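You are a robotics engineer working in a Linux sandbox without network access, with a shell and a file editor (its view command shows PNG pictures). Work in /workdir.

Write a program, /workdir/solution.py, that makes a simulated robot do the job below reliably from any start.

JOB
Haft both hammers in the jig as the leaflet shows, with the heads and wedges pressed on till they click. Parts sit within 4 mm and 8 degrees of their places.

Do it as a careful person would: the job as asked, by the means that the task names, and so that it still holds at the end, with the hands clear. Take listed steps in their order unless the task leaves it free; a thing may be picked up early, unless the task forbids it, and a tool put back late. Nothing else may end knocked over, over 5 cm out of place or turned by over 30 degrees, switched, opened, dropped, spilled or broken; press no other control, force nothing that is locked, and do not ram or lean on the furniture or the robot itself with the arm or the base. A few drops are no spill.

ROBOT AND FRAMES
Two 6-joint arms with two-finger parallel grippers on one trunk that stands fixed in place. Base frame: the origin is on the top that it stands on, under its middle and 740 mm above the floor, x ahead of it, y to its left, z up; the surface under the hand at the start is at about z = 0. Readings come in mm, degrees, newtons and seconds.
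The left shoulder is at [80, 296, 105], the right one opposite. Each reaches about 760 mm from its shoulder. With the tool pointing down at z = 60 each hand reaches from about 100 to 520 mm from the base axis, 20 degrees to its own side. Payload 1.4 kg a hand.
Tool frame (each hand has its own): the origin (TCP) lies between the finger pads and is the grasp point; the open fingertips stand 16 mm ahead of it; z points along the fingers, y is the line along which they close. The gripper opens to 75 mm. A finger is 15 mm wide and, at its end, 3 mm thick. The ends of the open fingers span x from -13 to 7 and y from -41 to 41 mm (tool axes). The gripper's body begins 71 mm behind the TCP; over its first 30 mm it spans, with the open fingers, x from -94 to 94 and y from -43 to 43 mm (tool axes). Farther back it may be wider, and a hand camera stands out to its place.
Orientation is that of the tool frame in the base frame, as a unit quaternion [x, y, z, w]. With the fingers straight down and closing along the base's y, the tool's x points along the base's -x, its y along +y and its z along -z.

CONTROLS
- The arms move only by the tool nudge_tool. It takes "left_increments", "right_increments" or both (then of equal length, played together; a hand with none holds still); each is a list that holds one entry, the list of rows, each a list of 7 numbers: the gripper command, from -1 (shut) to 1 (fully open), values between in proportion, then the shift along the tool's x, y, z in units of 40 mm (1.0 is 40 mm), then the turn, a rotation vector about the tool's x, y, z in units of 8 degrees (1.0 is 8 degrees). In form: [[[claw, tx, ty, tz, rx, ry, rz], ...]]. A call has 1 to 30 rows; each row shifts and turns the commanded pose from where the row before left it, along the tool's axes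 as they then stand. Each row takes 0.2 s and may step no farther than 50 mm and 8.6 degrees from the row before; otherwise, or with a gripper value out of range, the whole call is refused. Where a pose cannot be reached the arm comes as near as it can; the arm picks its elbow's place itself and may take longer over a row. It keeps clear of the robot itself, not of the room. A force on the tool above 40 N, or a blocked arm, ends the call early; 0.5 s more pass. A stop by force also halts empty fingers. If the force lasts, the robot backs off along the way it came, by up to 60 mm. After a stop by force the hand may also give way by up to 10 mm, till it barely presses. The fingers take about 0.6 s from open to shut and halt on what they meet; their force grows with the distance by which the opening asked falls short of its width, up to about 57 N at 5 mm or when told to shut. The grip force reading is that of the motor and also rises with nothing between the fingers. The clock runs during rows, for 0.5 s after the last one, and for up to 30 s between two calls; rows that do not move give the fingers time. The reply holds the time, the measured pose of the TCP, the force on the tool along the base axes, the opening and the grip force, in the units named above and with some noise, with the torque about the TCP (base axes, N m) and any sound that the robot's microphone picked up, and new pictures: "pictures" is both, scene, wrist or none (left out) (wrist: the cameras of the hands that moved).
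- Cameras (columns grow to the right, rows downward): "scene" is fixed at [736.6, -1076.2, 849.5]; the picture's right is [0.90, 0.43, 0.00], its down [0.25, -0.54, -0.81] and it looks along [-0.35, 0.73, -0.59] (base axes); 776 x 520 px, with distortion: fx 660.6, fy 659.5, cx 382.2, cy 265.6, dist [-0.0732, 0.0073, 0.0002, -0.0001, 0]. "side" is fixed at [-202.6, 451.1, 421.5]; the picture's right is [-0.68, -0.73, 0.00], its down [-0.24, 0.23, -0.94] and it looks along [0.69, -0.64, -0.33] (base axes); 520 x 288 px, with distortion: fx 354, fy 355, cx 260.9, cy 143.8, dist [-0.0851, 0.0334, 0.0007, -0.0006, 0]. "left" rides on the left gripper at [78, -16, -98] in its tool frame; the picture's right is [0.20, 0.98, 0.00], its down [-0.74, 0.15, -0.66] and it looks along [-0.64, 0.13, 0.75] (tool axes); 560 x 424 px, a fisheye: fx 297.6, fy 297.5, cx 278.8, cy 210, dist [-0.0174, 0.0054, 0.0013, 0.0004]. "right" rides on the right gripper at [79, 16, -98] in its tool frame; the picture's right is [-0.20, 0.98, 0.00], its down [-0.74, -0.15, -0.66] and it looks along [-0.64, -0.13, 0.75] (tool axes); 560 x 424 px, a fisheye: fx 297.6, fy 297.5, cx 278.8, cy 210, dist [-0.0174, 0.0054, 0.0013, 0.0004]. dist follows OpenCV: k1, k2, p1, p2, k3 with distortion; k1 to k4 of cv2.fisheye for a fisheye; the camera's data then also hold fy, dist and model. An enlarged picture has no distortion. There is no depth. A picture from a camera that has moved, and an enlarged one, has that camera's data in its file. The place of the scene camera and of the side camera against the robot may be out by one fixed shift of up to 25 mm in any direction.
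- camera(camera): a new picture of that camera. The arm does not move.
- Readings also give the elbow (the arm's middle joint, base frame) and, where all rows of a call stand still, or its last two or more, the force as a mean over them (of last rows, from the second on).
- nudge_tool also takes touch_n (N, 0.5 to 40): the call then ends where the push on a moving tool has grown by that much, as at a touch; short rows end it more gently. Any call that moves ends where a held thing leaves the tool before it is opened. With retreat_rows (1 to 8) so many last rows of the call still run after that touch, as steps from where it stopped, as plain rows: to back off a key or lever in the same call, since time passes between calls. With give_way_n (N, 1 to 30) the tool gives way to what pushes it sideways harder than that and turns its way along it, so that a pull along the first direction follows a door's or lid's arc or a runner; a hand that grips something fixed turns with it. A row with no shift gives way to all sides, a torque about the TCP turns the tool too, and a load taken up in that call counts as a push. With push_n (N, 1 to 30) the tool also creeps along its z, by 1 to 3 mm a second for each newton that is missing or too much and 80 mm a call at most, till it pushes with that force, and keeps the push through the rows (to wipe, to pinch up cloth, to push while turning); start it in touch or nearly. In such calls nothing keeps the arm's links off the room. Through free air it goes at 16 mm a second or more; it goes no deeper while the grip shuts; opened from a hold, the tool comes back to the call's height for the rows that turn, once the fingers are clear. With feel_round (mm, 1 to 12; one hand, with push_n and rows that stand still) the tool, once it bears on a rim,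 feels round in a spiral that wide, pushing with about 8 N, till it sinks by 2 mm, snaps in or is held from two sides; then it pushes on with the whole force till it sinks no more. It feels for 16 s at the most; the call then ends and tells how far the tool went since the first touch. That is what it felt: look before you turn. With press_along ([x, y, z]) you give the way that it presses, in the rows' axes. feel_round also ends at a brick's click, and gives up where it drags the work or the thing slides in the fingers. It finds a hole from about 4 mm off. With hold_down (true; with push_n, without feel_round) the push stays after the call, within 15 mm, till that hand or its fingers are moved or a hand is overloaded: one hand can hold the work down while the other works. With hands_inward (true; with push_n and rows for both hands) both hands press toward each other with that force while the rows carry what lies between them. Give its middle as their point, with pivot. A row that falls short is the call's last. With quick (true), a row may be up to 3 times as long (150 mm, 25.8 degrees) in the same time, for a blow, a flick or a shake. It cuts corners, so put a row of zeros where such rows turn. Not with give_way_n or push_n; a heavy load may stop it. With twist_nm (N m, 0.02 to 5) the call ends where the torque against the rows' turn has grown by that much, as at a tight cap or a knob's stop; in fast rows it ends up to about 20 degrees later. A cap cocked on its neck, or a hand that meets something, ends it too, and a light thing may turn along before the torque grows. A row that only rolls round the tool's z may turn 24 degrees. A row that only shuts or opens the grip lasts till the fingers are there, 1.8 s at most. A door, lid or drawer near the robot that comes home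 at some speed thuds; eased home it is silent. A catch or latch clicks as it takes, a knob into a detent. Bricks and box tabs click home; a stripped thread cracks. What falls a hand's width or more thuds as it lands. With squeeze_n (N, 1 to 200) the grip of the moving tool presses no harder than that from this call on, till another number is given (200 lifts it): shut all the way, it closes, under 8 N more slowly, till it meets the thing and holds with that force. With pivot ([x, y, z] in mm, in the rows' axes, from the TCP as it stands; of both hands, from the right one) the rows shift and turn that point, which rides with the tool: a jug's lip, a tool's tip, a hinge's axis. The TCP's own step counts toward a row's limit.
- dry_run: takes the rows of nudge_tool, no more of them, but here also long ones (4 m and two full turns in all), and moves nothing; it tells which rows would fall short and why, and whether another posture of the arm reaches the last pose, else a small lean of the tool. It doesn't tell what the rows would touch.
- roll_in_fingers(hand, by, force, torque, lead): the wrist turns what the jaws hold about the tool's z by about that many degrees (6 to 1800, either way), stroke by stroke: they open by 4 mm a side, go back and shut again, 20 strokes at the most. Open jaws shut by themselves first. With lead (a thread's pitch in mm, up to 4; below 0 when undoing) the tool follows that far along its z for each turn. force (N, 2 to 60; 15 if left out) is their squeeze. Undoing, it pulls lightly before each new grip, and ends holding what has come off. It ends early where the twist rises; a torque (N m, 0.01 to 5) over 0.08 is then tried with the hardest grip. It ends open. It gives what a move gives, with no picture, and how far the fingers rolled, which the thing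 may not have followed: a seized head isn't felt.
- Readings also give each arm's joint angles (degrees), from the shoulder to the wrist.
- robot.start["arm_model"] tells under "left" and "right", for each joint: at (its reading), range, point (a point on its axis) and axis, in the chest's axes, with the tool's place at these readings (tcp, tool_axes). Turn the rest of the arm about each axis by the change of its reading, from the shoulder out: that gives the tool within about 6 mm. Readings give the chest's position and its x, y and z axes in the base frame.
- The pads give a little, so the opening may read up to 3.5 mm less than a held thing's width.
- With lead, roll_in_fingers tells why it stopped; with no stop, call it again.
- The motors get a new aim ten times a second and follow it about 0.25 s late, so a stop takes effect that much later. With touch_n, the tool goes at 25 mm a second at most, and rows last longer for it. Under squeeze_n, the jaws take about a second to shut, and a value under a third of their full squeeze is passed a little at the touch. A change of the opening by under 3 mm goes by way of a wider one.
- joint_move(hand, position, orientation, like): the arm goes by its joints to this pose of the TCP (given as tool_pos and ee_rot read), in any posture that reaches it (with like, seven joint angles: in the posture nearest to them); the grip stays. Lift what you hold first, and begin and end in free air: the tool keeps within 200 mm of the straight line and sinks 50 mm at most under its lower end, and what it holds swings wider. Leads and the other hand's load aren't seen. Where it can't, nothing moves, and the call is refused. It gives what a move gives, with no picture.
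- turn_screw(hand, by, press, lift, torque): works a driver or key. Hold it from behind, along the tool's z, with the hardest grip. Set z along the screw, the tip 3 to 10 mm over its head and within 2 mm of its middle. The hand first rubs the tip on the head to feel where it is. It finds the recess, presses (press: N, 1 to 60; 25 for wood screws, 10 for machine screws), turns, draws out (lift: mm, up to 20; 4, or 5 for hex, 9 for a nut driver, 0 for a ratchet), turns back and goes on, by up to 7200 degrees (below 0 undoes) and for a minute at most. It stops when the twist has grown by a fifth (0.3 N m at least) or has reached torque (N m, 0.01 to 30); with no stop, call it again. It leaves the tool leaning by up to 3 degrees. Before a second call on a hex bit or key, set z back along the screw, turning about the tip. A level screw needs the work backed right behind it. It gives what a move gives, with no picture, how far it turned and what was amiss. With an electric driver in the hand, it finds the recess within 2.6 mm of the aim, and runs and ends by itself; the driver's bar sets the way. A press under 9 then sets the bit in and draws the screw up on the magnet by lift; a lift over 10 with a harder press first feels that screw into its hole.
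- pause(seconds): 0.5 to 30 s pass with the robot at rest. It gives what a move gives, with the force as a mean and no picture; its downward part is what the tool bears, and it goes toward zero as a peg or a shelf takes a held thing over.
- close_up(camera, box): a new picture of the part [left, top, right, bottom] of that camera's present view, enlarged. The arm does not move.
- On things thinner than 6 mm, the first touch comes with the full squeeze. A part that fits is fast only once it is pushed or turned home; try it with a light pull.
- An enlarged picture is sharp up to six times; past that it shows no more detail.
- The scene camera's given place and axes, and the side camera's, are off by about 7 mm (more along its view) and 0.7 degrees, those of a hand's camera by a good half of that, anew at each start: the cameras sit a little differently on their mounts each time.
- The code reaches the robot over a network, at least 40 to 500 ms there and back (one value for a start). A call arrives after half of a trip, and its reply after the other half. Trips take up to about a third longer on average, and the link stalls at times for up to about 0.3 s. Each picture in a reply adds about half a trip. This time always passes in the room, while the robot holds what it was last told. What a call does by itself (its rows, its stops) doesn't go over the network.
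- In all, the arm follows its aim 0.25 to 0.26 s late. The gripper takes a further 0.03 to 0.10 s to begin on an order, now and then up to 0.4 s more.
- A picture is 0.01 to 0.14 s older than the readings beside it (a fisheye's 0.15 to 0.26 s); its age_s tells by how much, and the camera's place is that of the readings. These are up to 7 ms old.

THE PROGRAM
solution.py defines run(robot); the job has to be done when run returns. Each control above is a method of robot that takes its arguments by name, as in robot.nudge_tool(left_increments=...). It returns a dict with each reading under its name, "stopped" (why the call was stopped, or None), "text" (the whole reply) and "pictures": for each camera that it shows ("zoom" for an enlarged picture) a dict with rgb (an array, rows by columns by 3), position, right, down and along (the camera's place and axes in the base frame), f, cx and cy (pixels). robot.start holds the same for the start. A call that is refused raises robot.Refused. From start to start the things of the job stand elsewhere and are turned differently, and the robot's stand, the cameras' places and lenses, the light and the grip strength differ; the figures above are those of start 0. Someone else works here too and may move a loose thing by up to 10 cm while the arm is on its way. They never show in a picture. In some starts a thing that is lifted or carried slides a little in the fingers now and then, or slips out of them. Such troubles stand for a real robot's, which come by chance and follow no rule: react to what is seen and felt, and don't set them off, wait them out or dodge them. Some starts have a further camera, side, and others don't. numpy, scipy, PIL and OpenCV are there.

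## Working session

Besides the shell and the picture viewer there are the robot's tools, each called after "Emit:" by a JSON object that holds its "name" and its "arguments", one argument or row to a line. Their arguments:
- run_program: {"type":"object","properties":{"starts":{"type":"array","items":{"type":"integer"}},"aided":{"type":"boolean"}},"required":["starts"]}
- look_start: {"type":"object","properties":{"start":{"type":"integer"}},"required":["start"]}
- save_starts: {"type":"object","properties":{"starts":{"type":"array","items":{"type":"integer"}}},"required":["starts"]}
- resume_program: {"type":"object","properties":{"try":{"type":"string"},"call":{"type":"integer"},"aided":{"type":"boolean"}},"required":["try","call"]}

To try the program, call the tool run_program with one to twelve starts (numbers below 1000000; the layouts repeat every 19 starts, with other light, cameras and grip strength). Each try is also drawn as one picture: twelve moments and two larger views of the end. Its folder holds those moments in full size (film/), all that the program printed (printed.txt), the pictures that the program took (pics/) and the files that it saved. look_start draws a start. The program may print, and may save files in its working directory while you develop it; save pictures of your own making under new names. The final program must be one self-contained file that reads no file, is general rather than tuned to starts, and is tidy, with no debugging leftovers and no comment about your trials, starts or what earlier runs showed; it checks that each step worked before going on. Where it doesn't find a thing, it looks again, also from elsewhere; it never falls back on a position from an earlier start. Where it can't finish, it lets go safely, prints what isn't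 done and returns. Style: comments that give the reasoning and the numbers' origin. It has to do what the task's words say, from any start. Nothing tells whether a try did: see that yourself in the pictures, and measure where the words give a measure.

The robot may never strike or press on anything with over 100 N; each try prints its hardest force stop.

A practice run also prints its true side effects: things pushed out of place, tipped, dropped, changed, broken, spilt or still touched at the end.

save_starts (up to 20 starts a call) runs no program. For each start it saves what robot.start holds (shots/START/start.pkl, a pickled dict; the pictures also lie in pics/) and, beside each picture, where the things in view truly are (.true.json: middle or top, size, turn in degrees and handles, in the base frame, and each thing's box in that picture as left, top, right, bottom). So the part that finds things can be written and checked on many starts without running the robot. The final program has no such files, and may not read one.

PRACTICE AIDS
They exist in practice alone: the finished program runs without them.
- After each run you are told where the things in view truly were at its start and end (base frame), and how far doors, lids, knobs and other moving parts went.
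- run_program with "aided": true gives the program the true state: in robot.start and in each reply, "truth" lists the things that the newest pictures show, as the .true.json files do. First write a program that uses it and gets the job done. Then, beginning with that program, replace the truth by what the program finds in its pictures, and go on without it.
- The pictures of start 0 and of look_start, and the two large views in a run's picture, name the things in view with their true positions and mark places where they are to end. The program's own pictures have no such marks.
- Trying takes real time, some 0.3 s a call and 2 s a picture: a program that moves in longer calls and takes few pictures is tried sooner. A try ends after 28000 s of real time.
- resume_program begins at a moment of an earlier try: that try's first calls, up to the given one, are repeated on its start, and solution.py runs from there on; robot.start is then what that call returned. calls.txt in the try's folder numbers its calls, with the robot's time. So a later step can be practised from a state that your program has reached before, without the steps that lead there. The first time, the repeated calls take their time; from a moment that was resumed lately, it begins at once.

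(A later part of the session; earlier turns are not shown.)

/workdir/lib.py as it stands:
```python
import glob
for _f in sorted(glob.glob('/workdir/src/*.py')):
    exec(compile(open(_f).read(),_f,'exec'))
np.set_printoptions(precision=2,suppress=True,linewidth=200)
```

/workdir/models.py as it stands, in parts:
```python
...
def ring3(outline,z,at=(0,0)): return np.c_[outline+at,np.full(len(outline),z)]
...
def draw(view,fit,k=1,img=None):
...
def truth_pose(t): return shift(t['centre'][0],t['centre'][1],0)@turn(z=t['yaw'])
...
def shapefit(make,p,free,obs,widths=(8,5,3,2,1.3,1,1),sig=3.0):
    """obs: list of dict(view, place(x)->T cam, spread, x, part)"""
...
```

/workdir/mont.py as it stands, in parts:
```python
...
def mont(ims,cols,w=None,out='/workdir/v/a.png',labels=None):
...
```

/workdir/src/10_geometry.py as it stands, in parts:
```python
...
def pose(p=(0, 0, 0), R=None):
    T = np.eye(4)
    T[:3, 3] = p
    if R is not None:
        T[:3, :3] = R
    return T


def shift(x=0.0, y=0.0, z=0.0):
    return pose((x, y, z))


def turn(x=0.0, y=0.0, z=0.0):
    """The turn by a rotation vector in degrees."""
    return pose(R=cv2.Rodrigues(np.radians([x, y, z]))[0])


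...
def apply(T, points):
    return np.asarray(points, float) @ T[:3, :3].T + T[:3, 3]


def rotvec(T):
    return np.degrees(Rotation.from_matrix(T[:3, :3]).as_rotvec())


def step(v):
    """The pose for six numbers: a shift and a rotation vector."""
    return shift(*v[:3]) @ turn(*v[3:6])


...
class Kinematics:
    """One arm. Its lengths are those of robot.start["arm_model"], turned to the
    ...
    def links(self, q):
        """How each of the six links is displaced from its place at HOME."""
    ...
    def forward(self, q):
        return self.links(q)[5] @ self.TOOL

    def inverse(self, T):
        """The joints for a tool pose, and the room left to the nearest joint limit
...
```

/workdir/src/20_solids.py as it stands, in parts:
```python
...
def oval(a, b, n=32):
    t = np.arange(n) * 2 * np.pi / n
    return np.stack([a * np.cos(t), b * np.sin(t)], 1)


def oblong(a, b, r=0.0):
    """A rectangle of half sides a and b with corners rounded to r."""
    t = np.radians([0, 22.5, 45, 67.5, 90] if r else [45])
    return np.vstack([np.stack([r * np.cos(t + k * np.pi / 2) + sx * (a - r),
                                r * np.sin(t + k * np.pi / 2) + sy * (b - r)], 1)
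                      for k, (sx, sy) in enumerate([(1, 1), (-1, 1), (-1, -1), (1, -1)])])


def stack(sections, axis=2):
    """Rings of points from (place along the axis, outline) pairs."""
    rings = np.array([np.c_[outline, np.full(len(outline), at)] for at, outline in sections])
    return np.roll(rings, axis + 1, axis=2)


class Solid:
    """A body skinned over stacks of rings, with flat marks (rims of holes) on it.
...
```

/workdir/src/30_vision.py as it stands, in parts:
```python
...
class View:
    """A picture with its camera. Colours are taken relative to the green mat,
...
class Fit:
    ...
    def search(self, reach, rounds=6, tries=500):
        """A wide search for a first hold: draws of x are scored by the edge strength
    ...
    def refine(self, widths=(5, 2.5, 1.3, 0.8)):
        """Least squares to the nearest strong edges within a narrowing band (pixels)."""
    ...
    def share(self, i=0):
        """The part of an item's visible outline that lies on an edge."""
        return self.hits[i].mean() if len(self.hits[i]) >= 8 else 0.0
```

View /workdir/v/a.png

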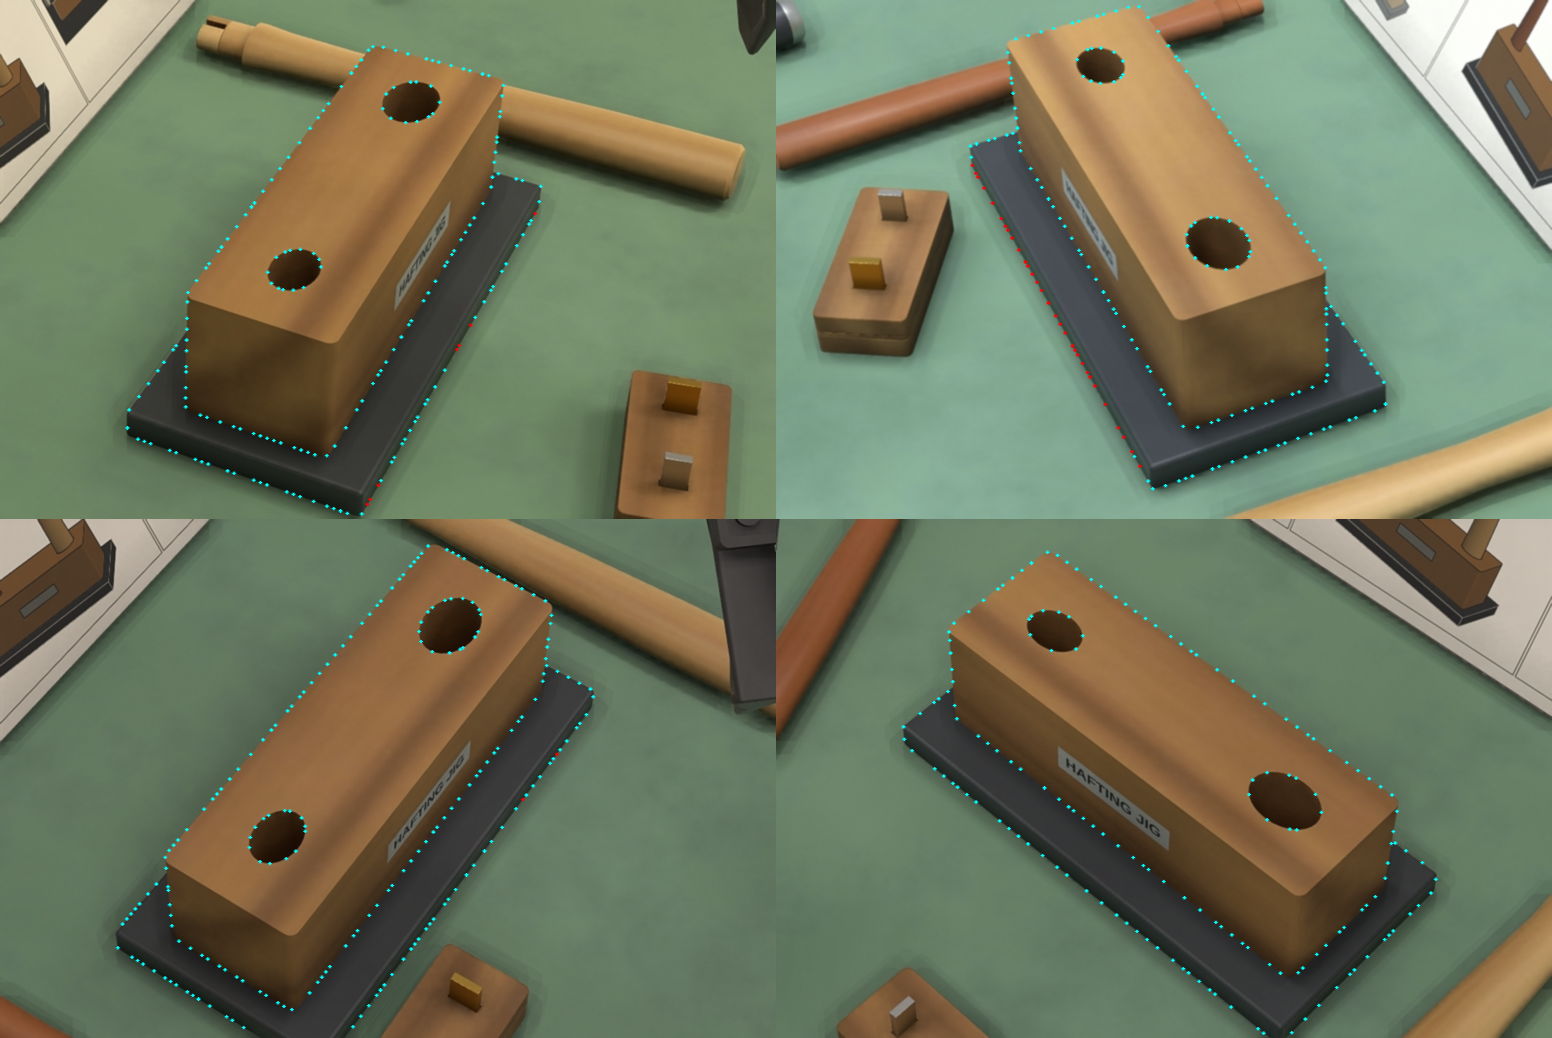

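```bash
cd /workdir; cat >> models.py <<'EOF'
def jig(p):
    c=p['pc']; o=lambda d:oblong(p['pa']-d,p['pb']-d,p['pr'])
    return Solid([(stack([(0,o(c)),(c,o(0)),(p['ph']-c,o(0)),(p['ph'],o(c))]),STEEL),
                  (stack([(p['ph'],oblong(p['ba'],p['bb'],p['br'])),(p['h'],oblong(p['ba'],p['bb'],p['br']))]),WOOD)],
                 [(ring3(oval(p['sa'],p['sb']),p['h'],(-p['sx'],0)),(0,0,1),HOLE),(ring3(oval(p['la'],p['lb']),p['h'],(p['lx'],0)),(0,0,1),HOLE)])
JIG=dict(pa=112,pb=52,pr=1.5,pc=1,ph=14,ba=100,bb=32,br=4,h=74,sx=65,sa=13.6,sb=10.1,lx=65,la=16.6,lb=12.1)
FR=[.012,.1,.2,.3,.4,.5,.6,.7,.8,.9,.96,1]
def shaft(p):
    sec=[(0,oval(p['a0']-p['ch'],p['b0']-p['ch']))]+[(f*p['zs'],oval(p[f'a{i}'],p[f'b{i}'])) for i,f in enumerate(FR)]
    sec+=[(p['zs']+.01,oval(p['ta'],p['tb'])),(p['zt'],oval(p['ta'],p['tb'])),(p['zt']+.01,oval(p['ua'],p['ub'])),(p['L'],oval(p['ua'],p['ub']))]
    return Solid([(stack(sec),WOOD)])
def shaft0(L,a,b,zs,zt,ta,tb):
    p=dict(L=L,ch=1,zs=zs,zt=zt,ta=ta,tb=tb,ua=ta-.7,ub=tb-.7)
    for i,k in enumerate([1,1,1,1,.97,.93,.87,.8,.75,.77,.82,.82]): p[f'a{i}']=a*k; p[f'b{i}']=b*k
    return p
ASH=shaft0(275,16,11.5,250,263,10.5,7.5); HICK=shaft0(250,13,9.5,228,240,8.5,6)
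def ball(p):
    t=np.radians([-55,-40,-25,-10,5,20,35,50,65,80]); c=lambda r:oval(r,r)
    h=p['h']
    return Solid([(stack([(-h,oblong(p['ba'],p['bb'],p['br'])),(h,oblong(p['ba'],p['bb'],p['br']))]),STEEL),
      (stack([(p['ba'],c(p['n0'])),(p['ba']+2,c(p['n1']))]+[(p['bx']+p['R']*np.sin(a),c(p['R']*np.cos(a))) for a in t],0),STEEL),
      (stack([(-p['x3'],c(p['r3'])),(-p['x2'],c(p['r2'])),(-p['x1'],c(p['r1'])),(-p['ba'],c(p['r0']))],0),STEEL),
      (stack([(-p['x5'],c(p['r5'])),(-p['x4'],c(p['r3'])),(-p['x3'],c(p['r3']))],0),METAL)],
      [(ring3(oval(p['ea'],p['eb']),s*h),(0,0,s),HOLE) for s in(1,-1)])
BALL=dict(h=12,ba=17,bb=11.5,br=4,n0=9,n1=7.5,bx=32,R=11,x1=21,r1=7.5,r0=9,x2=27,r2=10.7,x3=39,r3=11.5,x4=43,x5=44,r5=9,ea=9,eb=6.5)
def cross(p):
    h=p['h']; r=p['r']
    return Solid([(stack([(-p['x0'],oblong(p['w'],h,r)),(p['x1'],oblong(p['w'],h,r)),(p['x2'],oblong(p['w2'],p['h2'],r)),(p['x3'],oblong(p['w2']-.5,p['h3'],r*.5))],0),STEEL),
      (stack([(-p['x5'],oblong(p['f5'],p['f5'],p['fr'])),(-p['x5']+1,oblong(p['f'],p['f'],p['fr'])),(-p['x0'],oblong(p['f'],p['f'],p['fr']))],0),METAL)],
      [(ring3(oval(p['ea'],p['eb']),s*h),(0,0,s),HOLE) for s in(1,-1)])
CROSS=dict(h=13.5,w=13.5,r=1,x0=43,x1=27,x2=62,w2=13,h2=2.5,x3=64,h3=1.2,x5=46,f=12.5,f5=11.5,fr=2,ea=11,eb=8)
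def rack(p):
    o=oblong(p['a'],p['b'],p['r'])
    return Solid([(stack([(0,o),(p['h'],o)]),WOOD)])
RACK=dict(a=42,b=20,r=4,h=21)
EOF
cat > t6.py <<'EOF'
from models import *; import pickle,time,json,sys; from mont import mont
SJ=jig(JIG); data={}
for st in (3,13,15,7):
    D=pickle.load(open(f'runs/006_start{st}/pics.pkl','rb')); J=truth_pose(D['truth']['hafting jig'])
    v=View(D['pics'][1]['pic'])
    x=Fit([(v,SJ)],lambda x:[inv(v.told@step(x))@J],[15,15,15,.7,.7,.7]).search(90).refine((8,5,3,2,1)).x
    data[st]=(D,x)
def jp(f):
    p=json.load(open(f+'.json')); p['rgb']=cv2.imread(f+'.png')[...,::-1]; return p
T0={t['name']:t for t in json.load(open('shots/0/pics/000_scene.true.json'))['things']}
ims=[]; res={}
for name,i,make,p,base,fixed,hand in (
   ('ball pein head',2,ball,BALL,shift(0,0,12),('h','n0','r0'),('015','020')),
   ('cross pein head',3,cross,CROSS,shift(-9,0,13.5),('h',),('025','028')),
   ('long ash shaft',4,shaft,ASH,shift(0,-137.5,11.3)@turn(x=-90),('L',),()),
   ('short hickory shaft',5,shaft,HICK,shift(0,-125,9.3)@turn(x=-90),('L',),()),
   ('wedge rack',6,rack,RACK,np.eye(4),(),())):
    S=make(p); obs=[]
    for st,(D,xc) in data.items():
        v=View(D['pics'][i]['pic']); v.pose=v.told@step(xc); P=truth_pose(D['truth'][name])
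        o=dict(view=v,place=lambda x,v=v,P=P,base=base:inv(v.pose)@P@step(x)@base,spread=[3,3,.5,1 if 'shaft' in name else .2,.3,1.5])
        f=Fit([(v,S)],lambda x:[o['place'](x)],o['spread']).search(40).refine((8,5)); o['x']=f.x
        if f.share()>.6: obs.append(o)
    for st in (0,19,38):
        for k in hand:
            if st==38 and 'ball' in name: continue
            v=View(jp(f'runs/005_start{st}/pics/{k}_zoom')); P=truth_pose(T0[name])
            o=dict(view=v,place=lambda x,v=v,P=P,base=base:inv(v.pose@step(x))@P@base,spread=[5,5,5,3,3,3])
            f=Fit([(v,S)],lambda x:[o['place'](x)],o['spread']).search(130).refine((12,8,5)); o['x']=f.x
            if f.share()>.5: obs.append(o)
    print(name,len(obs)); res[name]=shapefit(make,p,[k for k in p if k not in fixed],obs,widths=(8,6,5,4,3,2,1.3,1,1),sig=2)
    print([o['x'].round(1).tolist() for o in obs[:4]])
    ims+=[draw(o['view'],o['fit']) for o in (obs[0],obs[len(obs)//2],obs[-1])]
pickle.dump(res,open('shapes.pkl','wb'))
mont(ims[:12],3,560)
EOF
python3 t6.py
```

```text
ball pein head 7
rms [0.34 0.41 0.43 0.49 0.38 0.36 0.37]
{'ba': '16.94±0.06', 'bb': '10.91±0.05', 'br': '3.83±0.20', 'n1': '7.88±0.20', 'bx': '32.07±0.09', 'R': '10.87±0.05', 'x1': '21.15±0.29', 'r1': '8.06±0.13', 'x2': '26.24±0.35', 'r2': '11.52±0.13', 'x3': '37.11±0.08', 'r3': '11.57±0.08', 'x4': '43.40±0.13', 'x5': '43.36±2.00', 'r5': '9.16±2.00', 'ea': '9.50±0.06', 'eb': '6.46±0.06'}
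[[-0.3, 0.5, 0.0, 0.0, -0.1, -0.4], [1.2, 0.3, -0.1, 0.0, -0.0, -0.3], [0.7, 1.0, 0.0, 0.0, -0.1, -0.1], [0.4, -0.2, -0.1, -0.0, -0.2, 0.3]]
cross pein head 10
rms [0.52 0.44 0.47 0.41 0.5  0.45 0.53 0.43 0.51 0.45]
{'w': '13.21±0.10', 'r': '0.60±0.20', 'x0': '44.86±0.10', 'x1': '28.75±0.33', 'x2': '59.28±0.20', 'w2': '13.35±0.13', 'h2': '2.36±0.16', 'x3': '59.95±0.12', 'h3': '1.86±0.23', 'x5': '50.12±0.19', 'f': '13.38±0.15', 'f5': '11.39±0.97', 'fr': '3.67±0.52', 'ea': '11.67±0.07', 'eb': '7.88±0.06'}
[[4.9, -0.2, -0.3, -0.1, -0.4, 0.6], [2.9, 1.1, 0.1, -0.1, -0.1, 0.0], [4.9, 0.0, -0.3, -0.0, -0.5, -0.3], [4.1, 0.2, -0.1, -0.1, -0.1, 0.0]]
long ash shaft 4
rms [0.54 0.6  0.62 0.43]
{'ch': '0.77±0.49', 'zs': '247.87±0.36', 'zt': '262.90±0.41', 'ta': '10.64±0.27', 'tb': '6.64±0.60', 'ua': '10.52±0.22', 'ub': '6.59±0.43', 'a0': '15.07±0.32', 'b0': '11.68±0.54', 'a1': '15.21±0.26', 'b1': '11.34±0.53', 'a2': '14.99±0.26', 'b2': '11.71±0.52', 'a3': '15.00±0.25', 'b3': '11.27±0.53', 'a4': '14.30±0.25', 'b4': '10.72±0.54', 'a5': '13.59±0.28', 'b5': '11.03±0.68', 'a6': '12.57±0.27', 'b6': '10.32±0.75', 'a7': '11.37±0.28', 'b7': '9.34±0.71', 'a8': '10.90±0.25', 'b8': '7.88±0.54', 'a9': '11.78±0.28', 'b9': '8.43±0.60', 'a10': '12.79±0.36', 'b10': '9.43±0.72', 'a11': '13.66±0.36', 'b11': '9.37±0.57'}
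[[1.5, 1.1, -0.0, -0.8, 0.0, -0.5], [0.6, 1.4, -0.2, -1.3, -0.1, 0.6], [0.8, -0.2, 0.1, -0.1, -0.1, 0.3], [0.4, -0.3, -0.1, -0.3, -0.1, -0.3]]
short hickory shaft 4
rms [0.35 0.43 0.53 0.57]
{'ch': '1.88±0.55', 'zs': '226.90±0.47', 'zt': '249.86±1.00', 'ta': '8.59±0.21', 'tb': '5.00±0.66', 'ua': '9.00±1.99', 'ub': '4.98±1.91', 'a0': '12.77±0.22', 'b0': '8.84±0.47', 'a1': '12.89±0.24', 'b1': '8.26±0.67', 'a2': '12.82±0.23', 'b2': '8.41±0.59', 'a3': '12.79±0.24', 'b3': '8.31±0.58', 'a4': '12.06±0.24', 'b4': '8.41±0.59', 'a5': '11.46±0.25', 'b5': '7.98±0.58', 'a6': '10.45±0.27', 'b6': '7.84±0.89', 'a7': '9.33±0.31', 'b7': '7.42±0.93', 'a8': '8.93±0.28', 'b8': '6.03±0.91', 'a9': '9.58±0.30', 'b9': '6.65±0.63', 'a10': '10.71±0.36', 'b10': '7.25±0.73', 'a11': '11.06±0.30', 'b11': '7.53±0.57'}
[[-0.5, -1.0, 0.1, -0.2, -0.1, 0.0], [0.4, -0.9, -0.0, -0.3, -0.0, -0.5], [-0.9, -0.8, 0.1, -0.1, -0.1, 0.5], [-0.9, -0.4, -0.2, -0.3, -0.2, -0.2]]
wedge rack 4
rms [0.18 0.13 0.18 0.14]
{'a': '42.14±0.11', 'b': '20.07±0.05', 'r': '3.07±0.23', 'h': '20.67±0.29'}
[[-1.1, -0.7, 0.0, 0.1, 0.0, 0.3], [0.3, -0.2, -0.0, 0.0, -0.0, 0.1], [-0.3, -1.1, -0.0, 0.0, 0.0, 0.3], [-0.1, -0.9, -0.0, 0.0, -0.0, 0.3]]
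```

View /workdir/v/a.png

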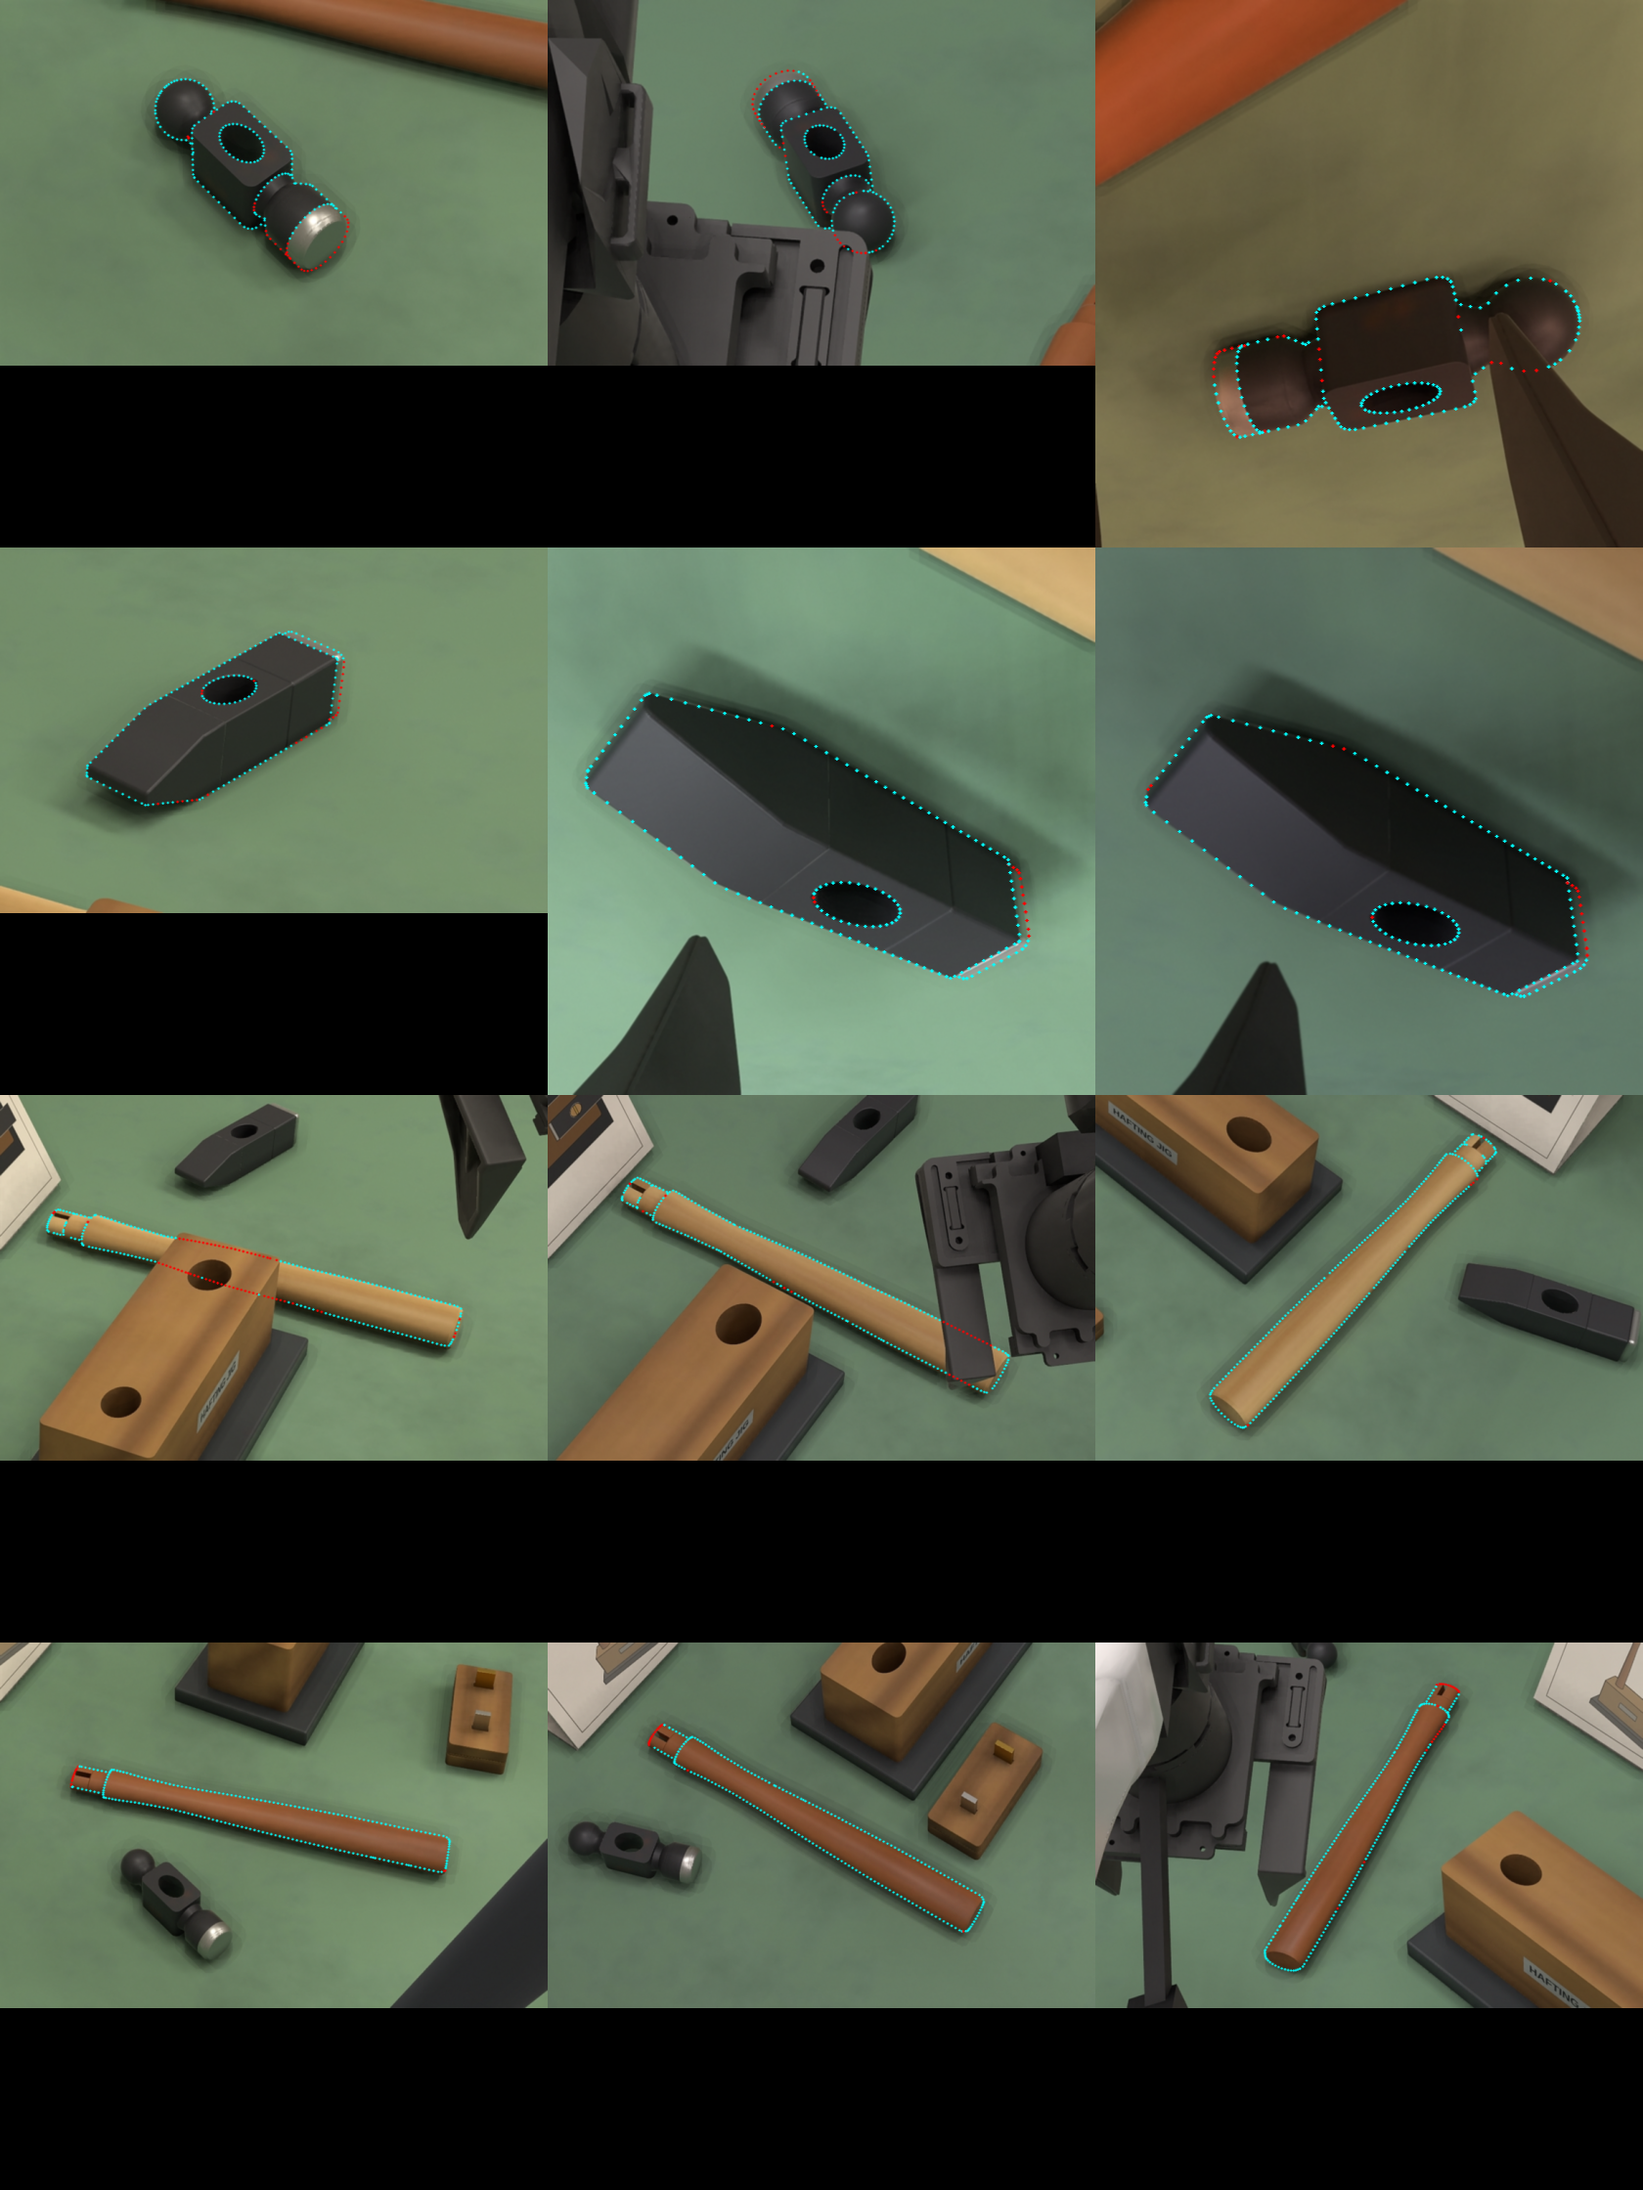

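```bash
cd /workdir; cat > t7.py <<'EOF'
from models import *; import pickle,time
S=jig(JIG); out={}
for st in (3,13,15,7):
    D=pickle.load(open(f'runs/006_start{st}/pics.pkl','rb')); J=truth_pose(D['truth']['hafting jig'])
    for P in D['pics'][7:]:
        h=P['cam']; v=View(P['pic']); L=P['last']
        f=Fit([(v,S)],lambda x:[inv(v.told@step(x))@J],[10,10,10,4,4,4]).search(50).refine((8,5,3,2,1.3,.8))
        T=pose(L[h+'_tool_pos'],Rotation.from_quat(L[h+'_ee_rot']).as_matrix()); q=np.delete(L[h+'_joint angles'],2)
        C=v.told@step(f.x); M=inv(T)@v.told; Tt=C@inv(M)
        qc=Kinematics(h).inverse(pose(*P['cmd'][h]))[0]
        out.setdefault((st,h),[]).append(dict(q=q,qc=qc,T=T,M=M,C=C,cov=f.cov,share=f.share(),mat=v.mat,F=L[h+'_ft_force']))
        if st in(3,7): print(st,h,q.round(0),'dp',(Tt[:3,3]-T[:3,3]).round(1),'dr',rotvec(Tt@inv(T)).round(1),'dq',(Kinematics(h).inverse(Tt)[0]-q).round(1),f'{f.share():.2f}',v.mat)
pickle.dump(out,open('calib.pkl','wb'))
print(np.sqrt(np.diag(f.cov)))
EOF
python3 t7.py
```

```text
3 right [ -6. -18.  80.  80.  74. -73.] dp [-4.6 -2.6 -6.2] dr [ 1.8  3.2 -3.3] dq [-0.3  1.3 -1.1  2.2  0.6  3.4] 1.00 [-0.22  0.24  4.75]
3 right [  9. -25.  96.  82.  76. -67.] dp [-4.9 -8.  -3.5] dr [ 0.4  3.1 -3.8] dq [-2.2  1.2 -0.8  2.3 -0.2  1.8] 0.98 [-0.21  0.24  4.82]
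3 right [ 25. -24.  92.  71. 106. -48.] dp [-2.9 -6.5 -5. ] dr [ 1.2  1.8 -3.3] dq [-1.5  0.7 -0.5  1.5 -0.2  2.5] 0.98 [-0.21  0.24  4.75]
3 right [ 36. -20. 107.  59. 112. -29.] dp [-2.9 -7.8 -3.6] dr [ 0.7  1.  -3.3] dq [-1.3  0.1 -0.   1.3  0.1  2.5] 1.00 [-0.21  0.24  4.74]
3 right [ 31. -36. 111.  73.  79. -22.] dp [-3.5 -8.5 -3.4] dr [-0.5  2.7 -3.5] dq [-2.5  0.3 -0.2  2.1 -0.4  1.3] 0.99 [-0.21  0.24  4.79]
3 right [ 58. -30. 117.  68. 114. -19.] dp [ -0.7 -11.4  -2.4] dr [ 0.2  0.5 -3.4] dq [-1.9 -0.9  0.6  1.2  0.3  1.7] 1.00 [-0.21  0.24  4.81]
3 right [ 55. -38. 121.  65. 119. -16.] dp [-1.1 -7.7 -2.9] dr [ 0.4  0.8 -2.5] dq [-1.9 -0.5  0.3  0.9 -0.5  1.1] 0.96 [-0.21  0.24  4.73]
3 right [ 22. -36. 113.  74.  76. -15.] dp [-5.4 -8.  -3.9] dr [ 0.1  2.6 -3.2] dq [-2.9 -0.2  0.5  2.  -0.7  0.8] 0.94 [-0.21  0.24  4.84]
3 right [ 48. -19. 117.  49.  95. -14.] dp [ -3.  -10.8  -3.6] dr [-0.3  1.7 -3.7] dq [-1.2 -0.7  0.7  1.5  0.3  2.5] 0.98 [-0.21  0.24  4.77]
3 right [ 37. -15.  88.  80.  86.  -9.] dp [-4.7 -7.5 -1.4] dr [-0.7  1.8 -3.6] dq [-0.6 -0.2 -0.1  1.9  0.9  2.9] 0.95 [-0.21  0.24  4.79]
3 right [ 35. -32. 102.  58.  87.  49.] dp [-1.7 -4.1 -4. ] dr [ 0.6  2.5 -3. ] dq [-0.4 -0.3  0.4  1.4  0.8  3.2] 1.00 [-0.2   0.23  4.87]
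3 right [ 47. -30.  92.  72.  92.  52.] dp [-0.3 -6.8 -3.5] dr [ 0.3  2.1 -3.5] dq [-0.9 -0.7  0.4  1.4  0.7  3. ] 0.98 [-0.21  0.23  4.84]
3 right [ 13. -27.  95.  70.  72.  57.] dp [-2.3 -2.2 -2.7] dr [ 1.   2.5 -3.6] dq [ 0.2 -0.5  0.4  1.1  1.5  4. ] 0.97 [-0.2   0.23  4.81]
3 right [ 56. -20. 120.  46. 125.  74.] dp [ 2.8 -5.1 -2.1] dr [ 0.6 -0.2 -3.1] dq [-0.4  0.   0.4  0.5  1.3  2.9] 0.99 [-0.2   0.23  4.83]
3 right [ 58. -33. 134.  34. 126.  80.] dp [ 3.6 -4.9 -3.4] dr [ 1.   0.3 -2.8] dq [-0.5  0.2  0.5  0.2  1.1  2.7] 0.99 [-0.2   0.23  4.69]
3 right [  2. -34. 103.  60.  72.  83.] dp [ 0.  -1.5 -4.3] dr [ 2.   2.4 -3.5] dq [ 0.6 -0.6  0.9  0.5  1.8  4.4] 0.96 [-0.2   0.23  4.91]
3 left [ 48.  29.  60.  58.  74. -67.] dp [ 0.4 -3.6 -0.9] dr [ 1.2 -2.  -0.1] dq [ 1.1  0.3 -0.1 -0.5  2.5 -0.5] 0.86 [-0.14  0.22  4.82]
3 left [ 53. -31. 118.  54.  82. -34.] dp [ 1.7 -0.2  2.8] dr [ 1.3 -2.3 -0.3] dq [ 1.8  0.2 -0.6  0.1  3.  -0.5] 0.95 [-0.14  0.22  4.87]
3 left [ 53. -32. 102.  74.  84.  17.] dp [ 2.1  1.4 -2.2] dr [ 1.2 -2.4 -0.4] dq [ 1.9 -0.5  0.7 -0.6  3.1 -0.4] 0.97 [-0.16  0.24  4.69]
3 left [ 55. -22. 103.  68.  92.  36.] dp [ 1.1  2.4 -0.7] dr [ 1.8 -2.  -0.6] dq [ 1.4  0.1 -0.2  0.5  2.6 -0.8] 0.91 [-0.16  0.24  4.72]
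3 left [46.  8. 76. 48. 63. 44.] dp [ 0.8 -2.8 -8.1] dr [ 1.5 -2.3 -0.4] dq [ 1.   0.2  0.6 -0.7  2.5 -1.7] 0.97 [-0.15  0.24  4.79]
3 left [ 44. -24.  90.  70.  81.  57.] dp [ 2.4  4.2 -3.2] dr [ 1.4 -1.6 -0.6] dq [-0.4 -0.4  0.5 -0.1  0.9 -2.1] 0.89 [-0.16  0.24  4.73]
7 left [  -4.  -18.  109.   82.   57. -107.] dp [-0.1 -3.1 -7.6] dr [ 1.7  0.4 -4.2] dq [ 1.7  1.3  0.4  0.4  1.5 -3.2] 0.99 [-0.21  0.18  4.87]
7 left [ -6. -17.  79.  81.  73. -74.] dp [-2.5  0.3 -9. ] dr [ 3.3  1.4 -3. ] dq [ 1.1 -0.4  1.9  0.6  1.7 -3.7] 0.97 [-0.21  0.19  4.8 ]
7 left [  9. -26.  96.  82.  77. -66.] dp [-1.4  4.3 -9.2] dr [ 3.2  0.5 -3.4] dq [ 0.4 -0.4  2.1  0.2  1.5 -4.2] 0.95 [-0.21  0.18  4.89]
7 left [ 16. -25. 107.  82.  59. -54.] dp [-0.1  3.2 -9.5] dr [ 2.6 -1.  -3.3] dq [ 1.2  0.1  1.6 -0.2  2.1 -3.2] 0.97 [-0.21  0.18  4.88]
7 left [ 48. -18.  99.  79.  80. -24.] dp [ 5.7  8.4 -8.6] dr [ 3.6 -1.5 -3.8] dq [-0.1  0.7  1.1  0.6  1.9 -5. ] 0.99 [-0.2   0.18  4.81]
7 left [ 32. -35. 110.  74.  79. -22.] dp [  1.6   6.9 -10.9] dr [ 4.1 -1.  -3.4] dq [ 0.9  0.1  1.9  0.   2.2 -4.2] 0.98 [-0.21  0.19  4.88]
7 left [ 39. -22. 120.  48.  94. -18.] dp [ 4.8  8.  -8.3] dr [ 5.  -0.3 -3.3] dq [-0.3  1.6  0.2  0.5  1.6 -5.2] 0.95 [-0.2   0.18  4.78]
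7 left [ 37. -26. 125.  41.  94. -18.] dp [  3.8   6.1 -10.3] dr [ 5.3 -0.3 -3.2] dq [ 0.2  1.8  0.5  0.3  1.6 -5.1] 0.98 [-0.2   0.18  4.8 ]
7 left [ 55. -38. 121.  65. 119. -16.] dp [ 5.5  7.1 -5. ] dr [ 6.5 -0.5 -2.3] dq [ 0.   1.2  1.3 -0.   2.3 -4.8] 0.85 [-0.2   0.18  4.88]
7 left [ 22. -36. 112.  74.  76. -14.] dp [  1.1   5.4 -10.3] dr [ 4.1 -0.2 -3.5] dq [ 1.5  0.8  1.4  0.2  2.4 -3.8] 0.98 [-0.21  0.19  4.83]
7 left [ 48. -19. 116.  50.  94. -13.] dp [ 6.6  9.8 -8.3] dr [ 4.8 -0.9 -3.5] dq [-0.9  1.3  0.4  0.7  1.  -5.8] 0.99 [-0.2   0.18  4.74]
7 left [ 53. -32. 101.  74.  85.  18.] dp [  6.1   8.9 -13. ] dr [ 4.7 -2.3 -3. ] dq [-0.2  0.5  1.7  0.6  1.9 -5.3] 0.99 [-0.21  0.19  4.82]
7 left [ 24. -38. 112.  76.  84.  24.] dp [ 0.6  4.8 -8.6] dr [ 4.9  0.9 -3.7] dq [ 2.2  2.1  0.   1.   3.  -3.3] 0.90 [-0.2   0.18  4.86]
7 left [ 40. -39. 101.  69.  71.  29.] dp [  6.4   4.8 -15. ] dr [ 4.6 -1.8 -1.8] dq [ 0.4  1.1  1.   0.9  2.2 -4.7] 1.00 [-0.21  0.19  4.83]
7 left [ 30. -12.  81.  71.  72.  48.] dp [  0.4   2.2 -14.5] dr [ 4.6 -1.1 -2.9] dq [ 1.3  1.2  0.3  1.2  2.6 -4.2] 0.97 [-0.2   0.18  4.9 ]
7 left [ 45. -37. 103.  72.  91.  60.] dp [  4.6   6.3 -13.7] dr [ 5.5 -0.9 -2.6] dq [-0.3  1.6  0.5  1.1  1.5 -5.1] 0.99 [-0.2   0.18  4.88]
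7 right [ 46. -19. 108.  67.  64. -61.] dp [  2.8 -11.2  -2.8] dr [-2.8 -0.5  2. ] dq [-1.3  1.  -1.   3.5  0.9 -4.4] 0.91 [-0.26  0.14  4.84]
7 right [ 47. -22. 117.  61.  64. -56.] dp [  3.5 -11.4  -2.6] dr [-2.9 -0.5  2.1] dq [-1.6  1.1 -1.   3.6  0.7 -4.7] 0.87 [-0.26  0.14  4.91]
7 right [ 52. -31. 118.  56.  81. -35.] dp [  1.  -11.8  -4.1] dr [-3.9 -0.5  2.1] dq [-0.9  0.7 -0.8  3.5  0.5 -4.2] 0.87 [-0.26  0.14  4.85]
7 right [ 56. -23.  94.  72.  92.   3.] dp [ -0.4 -10.5  -5.2] dr [-3.9 -0.2  2.4] dq [-0.5  0.6 -0.3  2.7  0.3 -3.8] 0.93 [-0.27  0.15  4.86]
7 right [ 55. -22. 103.  68.  92.  37.] dp [-3.  -8.3 -3.1] dr [-4.  -0.3  2.8] dq [ 0.7  1.1 -1.3  3.1  1.1 -3.2] 0.92 [-0.27  0.15  4.75]
7 right [ 42. -18. 105.  74.  82.  58.] dp [-0.9 -6.3  0.2] dr [-2.8  0.7  3.2] dq [-0.3  2.  -2.4  3.3  0.5 -3.7] 0.98 [-0.27  0.15  4.83]
[2.06 2.2  2.26 0.41 0.34 0.29]
```

```bash
cd /workdir; cat > t8.py <<'EOF'
from models import *; import pickle
from scipy.optimize import least_squares
out=pickle.load(open('calib.pkl','rb'))
def torque(K,q):
    L=K.links(q); com=[(1,[20,0,240],1.4),(2,[140,0,410],1.0),(3,[265,0,390],.45),(4,[265,0,330],.4),(5,[260,0,280],.6)]
    t=np.zeros(6)
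    for j in range(6):
        p=apply(L[j],K.POINTS[j]); a=L[j][:3,:3]@K.axes[j]
        for k,c,m in com:
            if k>=j: t[j]+=np.cross((apply(L[k],c)-p)/1000,[0,0,-9.81*m])@a
    return t
for (st,h),obs in out.items():
    if len(obs)<10: continue
    K=Kinematics(h); obs=[o for o in obs if o['share']>.9]
    M=obs[0]['M']
    for i,o in enumerate(obs): o['qe']=K.inverse(o['T'])[0]; o['qe']=o['q']; o['tau']=torque(K,o['q']); o['lag']=o['qc']-o['q']
    for name,use in (('offs',()),('offs+flex',('flex',)),('offs+lag',('lag',)),('offs+gain',('gain',)),('all',('flex','lag','gain'))):
        def model(x,o):
            dq=x[:6].copy()
            if 'flex' in use: dq+=x[15:21]*o['tau']
            if 'lag' in use: dq+=x[21:27]*np.tanh(o['lag']/.3)
            if 'gain' in use: dq+=x[27:33]*(o['q']-K.HOME)/100
            return shift(x[12],x[13])@turn(z=x[14])@K.forward(o['qe']+dq)@M@step(x[6:12])
        sig=np.r_[[3]*6,[4]*3,[.5]*3,.3,.3,.01,[.5]*6,[.5]*6,[1]*6]
        def res(x):
            return np.concatenate([np.linalg.solve(np.linalg.cholesky(o['cov']/9+np.diag([.3,.3,.3,.05,.05,.05])**2),gap(o['C'],model(x,o))) for o in obs]+[x/sig])
        r=least_squares(res,np.zeros(33)); x=r.x
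        e=np.array([gap(o['C']@inv(M),model(x,o)@inv(M)) for o in obs])
        print(st,h,name,f'chi {2*r.cost/len(obs)/6:.1f}','tcp rms',e.std(0),'offs',x[:6],'mount',x[6:12])
        if name=='all': print('    flex',x[15:21],'lag',x[21:27],'gain',x[27:33])
EOF
python3 t8.py
```

```text
3 right offs chi 5.0 tcp rms [1.15 0.94 1.14 0.16 0.1  0.2 ] offs [-0.    0.07 -0.11  1.95  1.31  3.55] mount [-0.58 -1.43 -0.37 -0.17  0.1   0.24]
3 right offs+flex chi 4.7 tcp rms [1.09 1.04 1.19 0.18 0.12 0.2 ] offs [ 0.11  0.19 -1.66  2.32  1.43  3.64] mount [-0.64 -2.55  0.85 -0.17  0.12  0.26]
3 right offs+lag chi 4.4 tcp rms [1.11 0.9  1.13 0.17 0.11 0.19] offs [ 0.01  0.14 -0.23  2.01  1.3   3.67] mount [-0.63 -1.99 -0.35 -0.21  0.1   0.25]
3 right offs+gain chi 4.5 tcp rms [1.06 1.03 1.18 0.17 0.12 0.23] offs [ 0.22 -0.   -0.53  2.2   1.45  3.67] mount [-0.47 -2.8   0.56 -0.21  0.11  0.25]
3 right all chi 4.0 tcp rms [1.01 0.99 1.27 0.18 0.14 0.2 ] offs [ 0.2   0.63 -2.83  2.45  1.45  3.76] mount [-0.61 -3.08  0.83 -0.22  0.11  0.25]
    flex [-0.   -0.16  0.44  0.01  0.61 -0.27] lag [-0.13 -0.02 -0.06 -0.03 -0.07 -0.22] gain [-0.15  0.73 -0.21  0.31  0.01 -0.13]
13 left offs chi 1.8 tcp rms [1.   0.55 0.59 0.17 0.18 0.16] offs [-0.21 -0.3   0.    1.02 -0.38 -0.03] mount [ 2.2  -3.49 -4.55 -0.17  0.08 -0.01]
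13 left offs+flex chi 1.6 tcp rms [0.97 0.57 0.54 0.15 0.16 0.15] offs [-0.21 -0.48  0.22  0.81 -0.38 -0.03] mount [ 2.17 -3.64 -4.36 -0.14  0.08 -0.01]
13 left offs+lag chi 1.7 tcp rms [0.97 0.57 0.6  0.16 0.18 0.17] offs [-0.21 -0.29 -0.06  1.07 -0.37 -0.02] mount [ 2.25 -3.64 -4.35 -0.15  0.07 -0.02]
13 left offs+gain chi 1.5 tcp rms [0.93 0.45 0.56 0.16 0.17 0.14] offs [-0.11 -0.12  0.19  0.87 -0.36 -0.01] mount [ 2.03 -2.88 -5.17 -0.12  0.1   0.02]
13 left all chi 1.2 tcp rms [0.9  0.44 0.54 0.14 0.16 0.14] offs [-0.19 -0.7   1.78  0.51 -0.38 -0.04] mount [ 2.01 -2.61 -5.18 -0.06  0.1   0.01]
    flex [-0.    0.15 -0.31  0.47  0.61  0.05] lag [ 0.04 -0.02 -0.01 -0.05  0.04  0.  ] gain [-0.15  0.    1.03  0.75  0.59 -0.19]
15 right offs chi 3.1 tcp rms [1.23 1.07 0.93 0.21 0.23 0.22] offs [-0.08 -0.58  0.81 -1.11 -0.75  1.33] mount [ -0.02   2.33 -15.    -0.02  -0.06  -0.02]
15 right offs+flex chi 2.8 tcp rms [1.17 1.08 0.77 0.22 0.19 0.23] offs [ 0.01 -0.78  0.52 -0.98 -0.66  1.41] mount [ -0.09   2.35 -14.5    0.02  -0.06  -0.02]
15 right offs+lag chi 2.6 tcp rms [1.11 1.09 0.87 0.2  0.22 0.19] offs [ 0.02 -0.59  0.69 -1.   -0.65  1.46] mount [ -0.41   2.08 -14.79  -0.01  -0.04   0.01]
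15 right offs+gain chi 2.4 tcp rms [1.13 1.23 0.97 0.26 0.17 0.22] offs [-0.23 -0.61  0.9  -0.96 -0.72  1.42] mount [  0.21   1.96 -13.99   0.02  -0.11  -0.08]
15 right all chi 2.2 tcp rms [1.06 1.25 0.93 0.26 0.16 0.2 ] offs [-0.14 -0.97  1.22 -0.99 -0.66  1.48] mount [ -0.09   2.04 -14.19   0.03  -0.1   -0.05]
    flex [-0.    0.09 -0.07  0.02  0.59  0.1 ] lag [-0.1   0.02 -0.01 -0.04 -0.06 -0.08] gain [ 0.55  0.46  0.34 -0.    0.69 -0.13]
7 left offs chi 6.5 tcp rms [1.04 1.92 1.04 0.24 0.19 0.18] offs [ 0.35  0.6  -0.24  2.52  1.8  -4.64] mount [ 1.45 -3.84  5.4  -0.4   0.06  0.15]
7 left offs+flex chi 5.9 tcp rms [1.11 1.9  0.88 0.25 0.22 0.18] offs [ 0.45  0.97 -1.85  2.78  1.93 -4.57] mount [ 1.58 -5.79  6.61 -0.56 -0.03  0.07]
7 left offs+lag chi 4.8 tcp rms [0.97 1.8  1.17 0.25 0.2  0.14] offs [ 0.19  0.77 -0.47  2.67  1.71 -4.76] mount [ 1.14 -4.56  5.86 -0.45  0.05  0.17]
7 left offs+gain chi 4.4 tcp rms [1.14 2.04 1.41 0.37 0.18 0.26] offs [ 0.93  0.92 -0.73  2.32  1.72 -4.71] mount [ 0.63 -4.95  3.53 -0.49  0.11  0.24]
7 left all chi 3.2 tcp rms [1.1  1.8  1.11 0.34 0.2  0.22] offs [ 0.85  0.97 -1.42  1.69  1.88 -4.66] mount [ 0.65 -2.99  3.1  -0.36  0.04  0.18]
    flex [-0.    0.    0.25  0.65  0.23 -0.18] lag [-0.17 -0.15 -0.09 -0.01 -0.06  0.04] gain [-1.57 -0.94  0.19  1.48  0.54 -0.48]
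```

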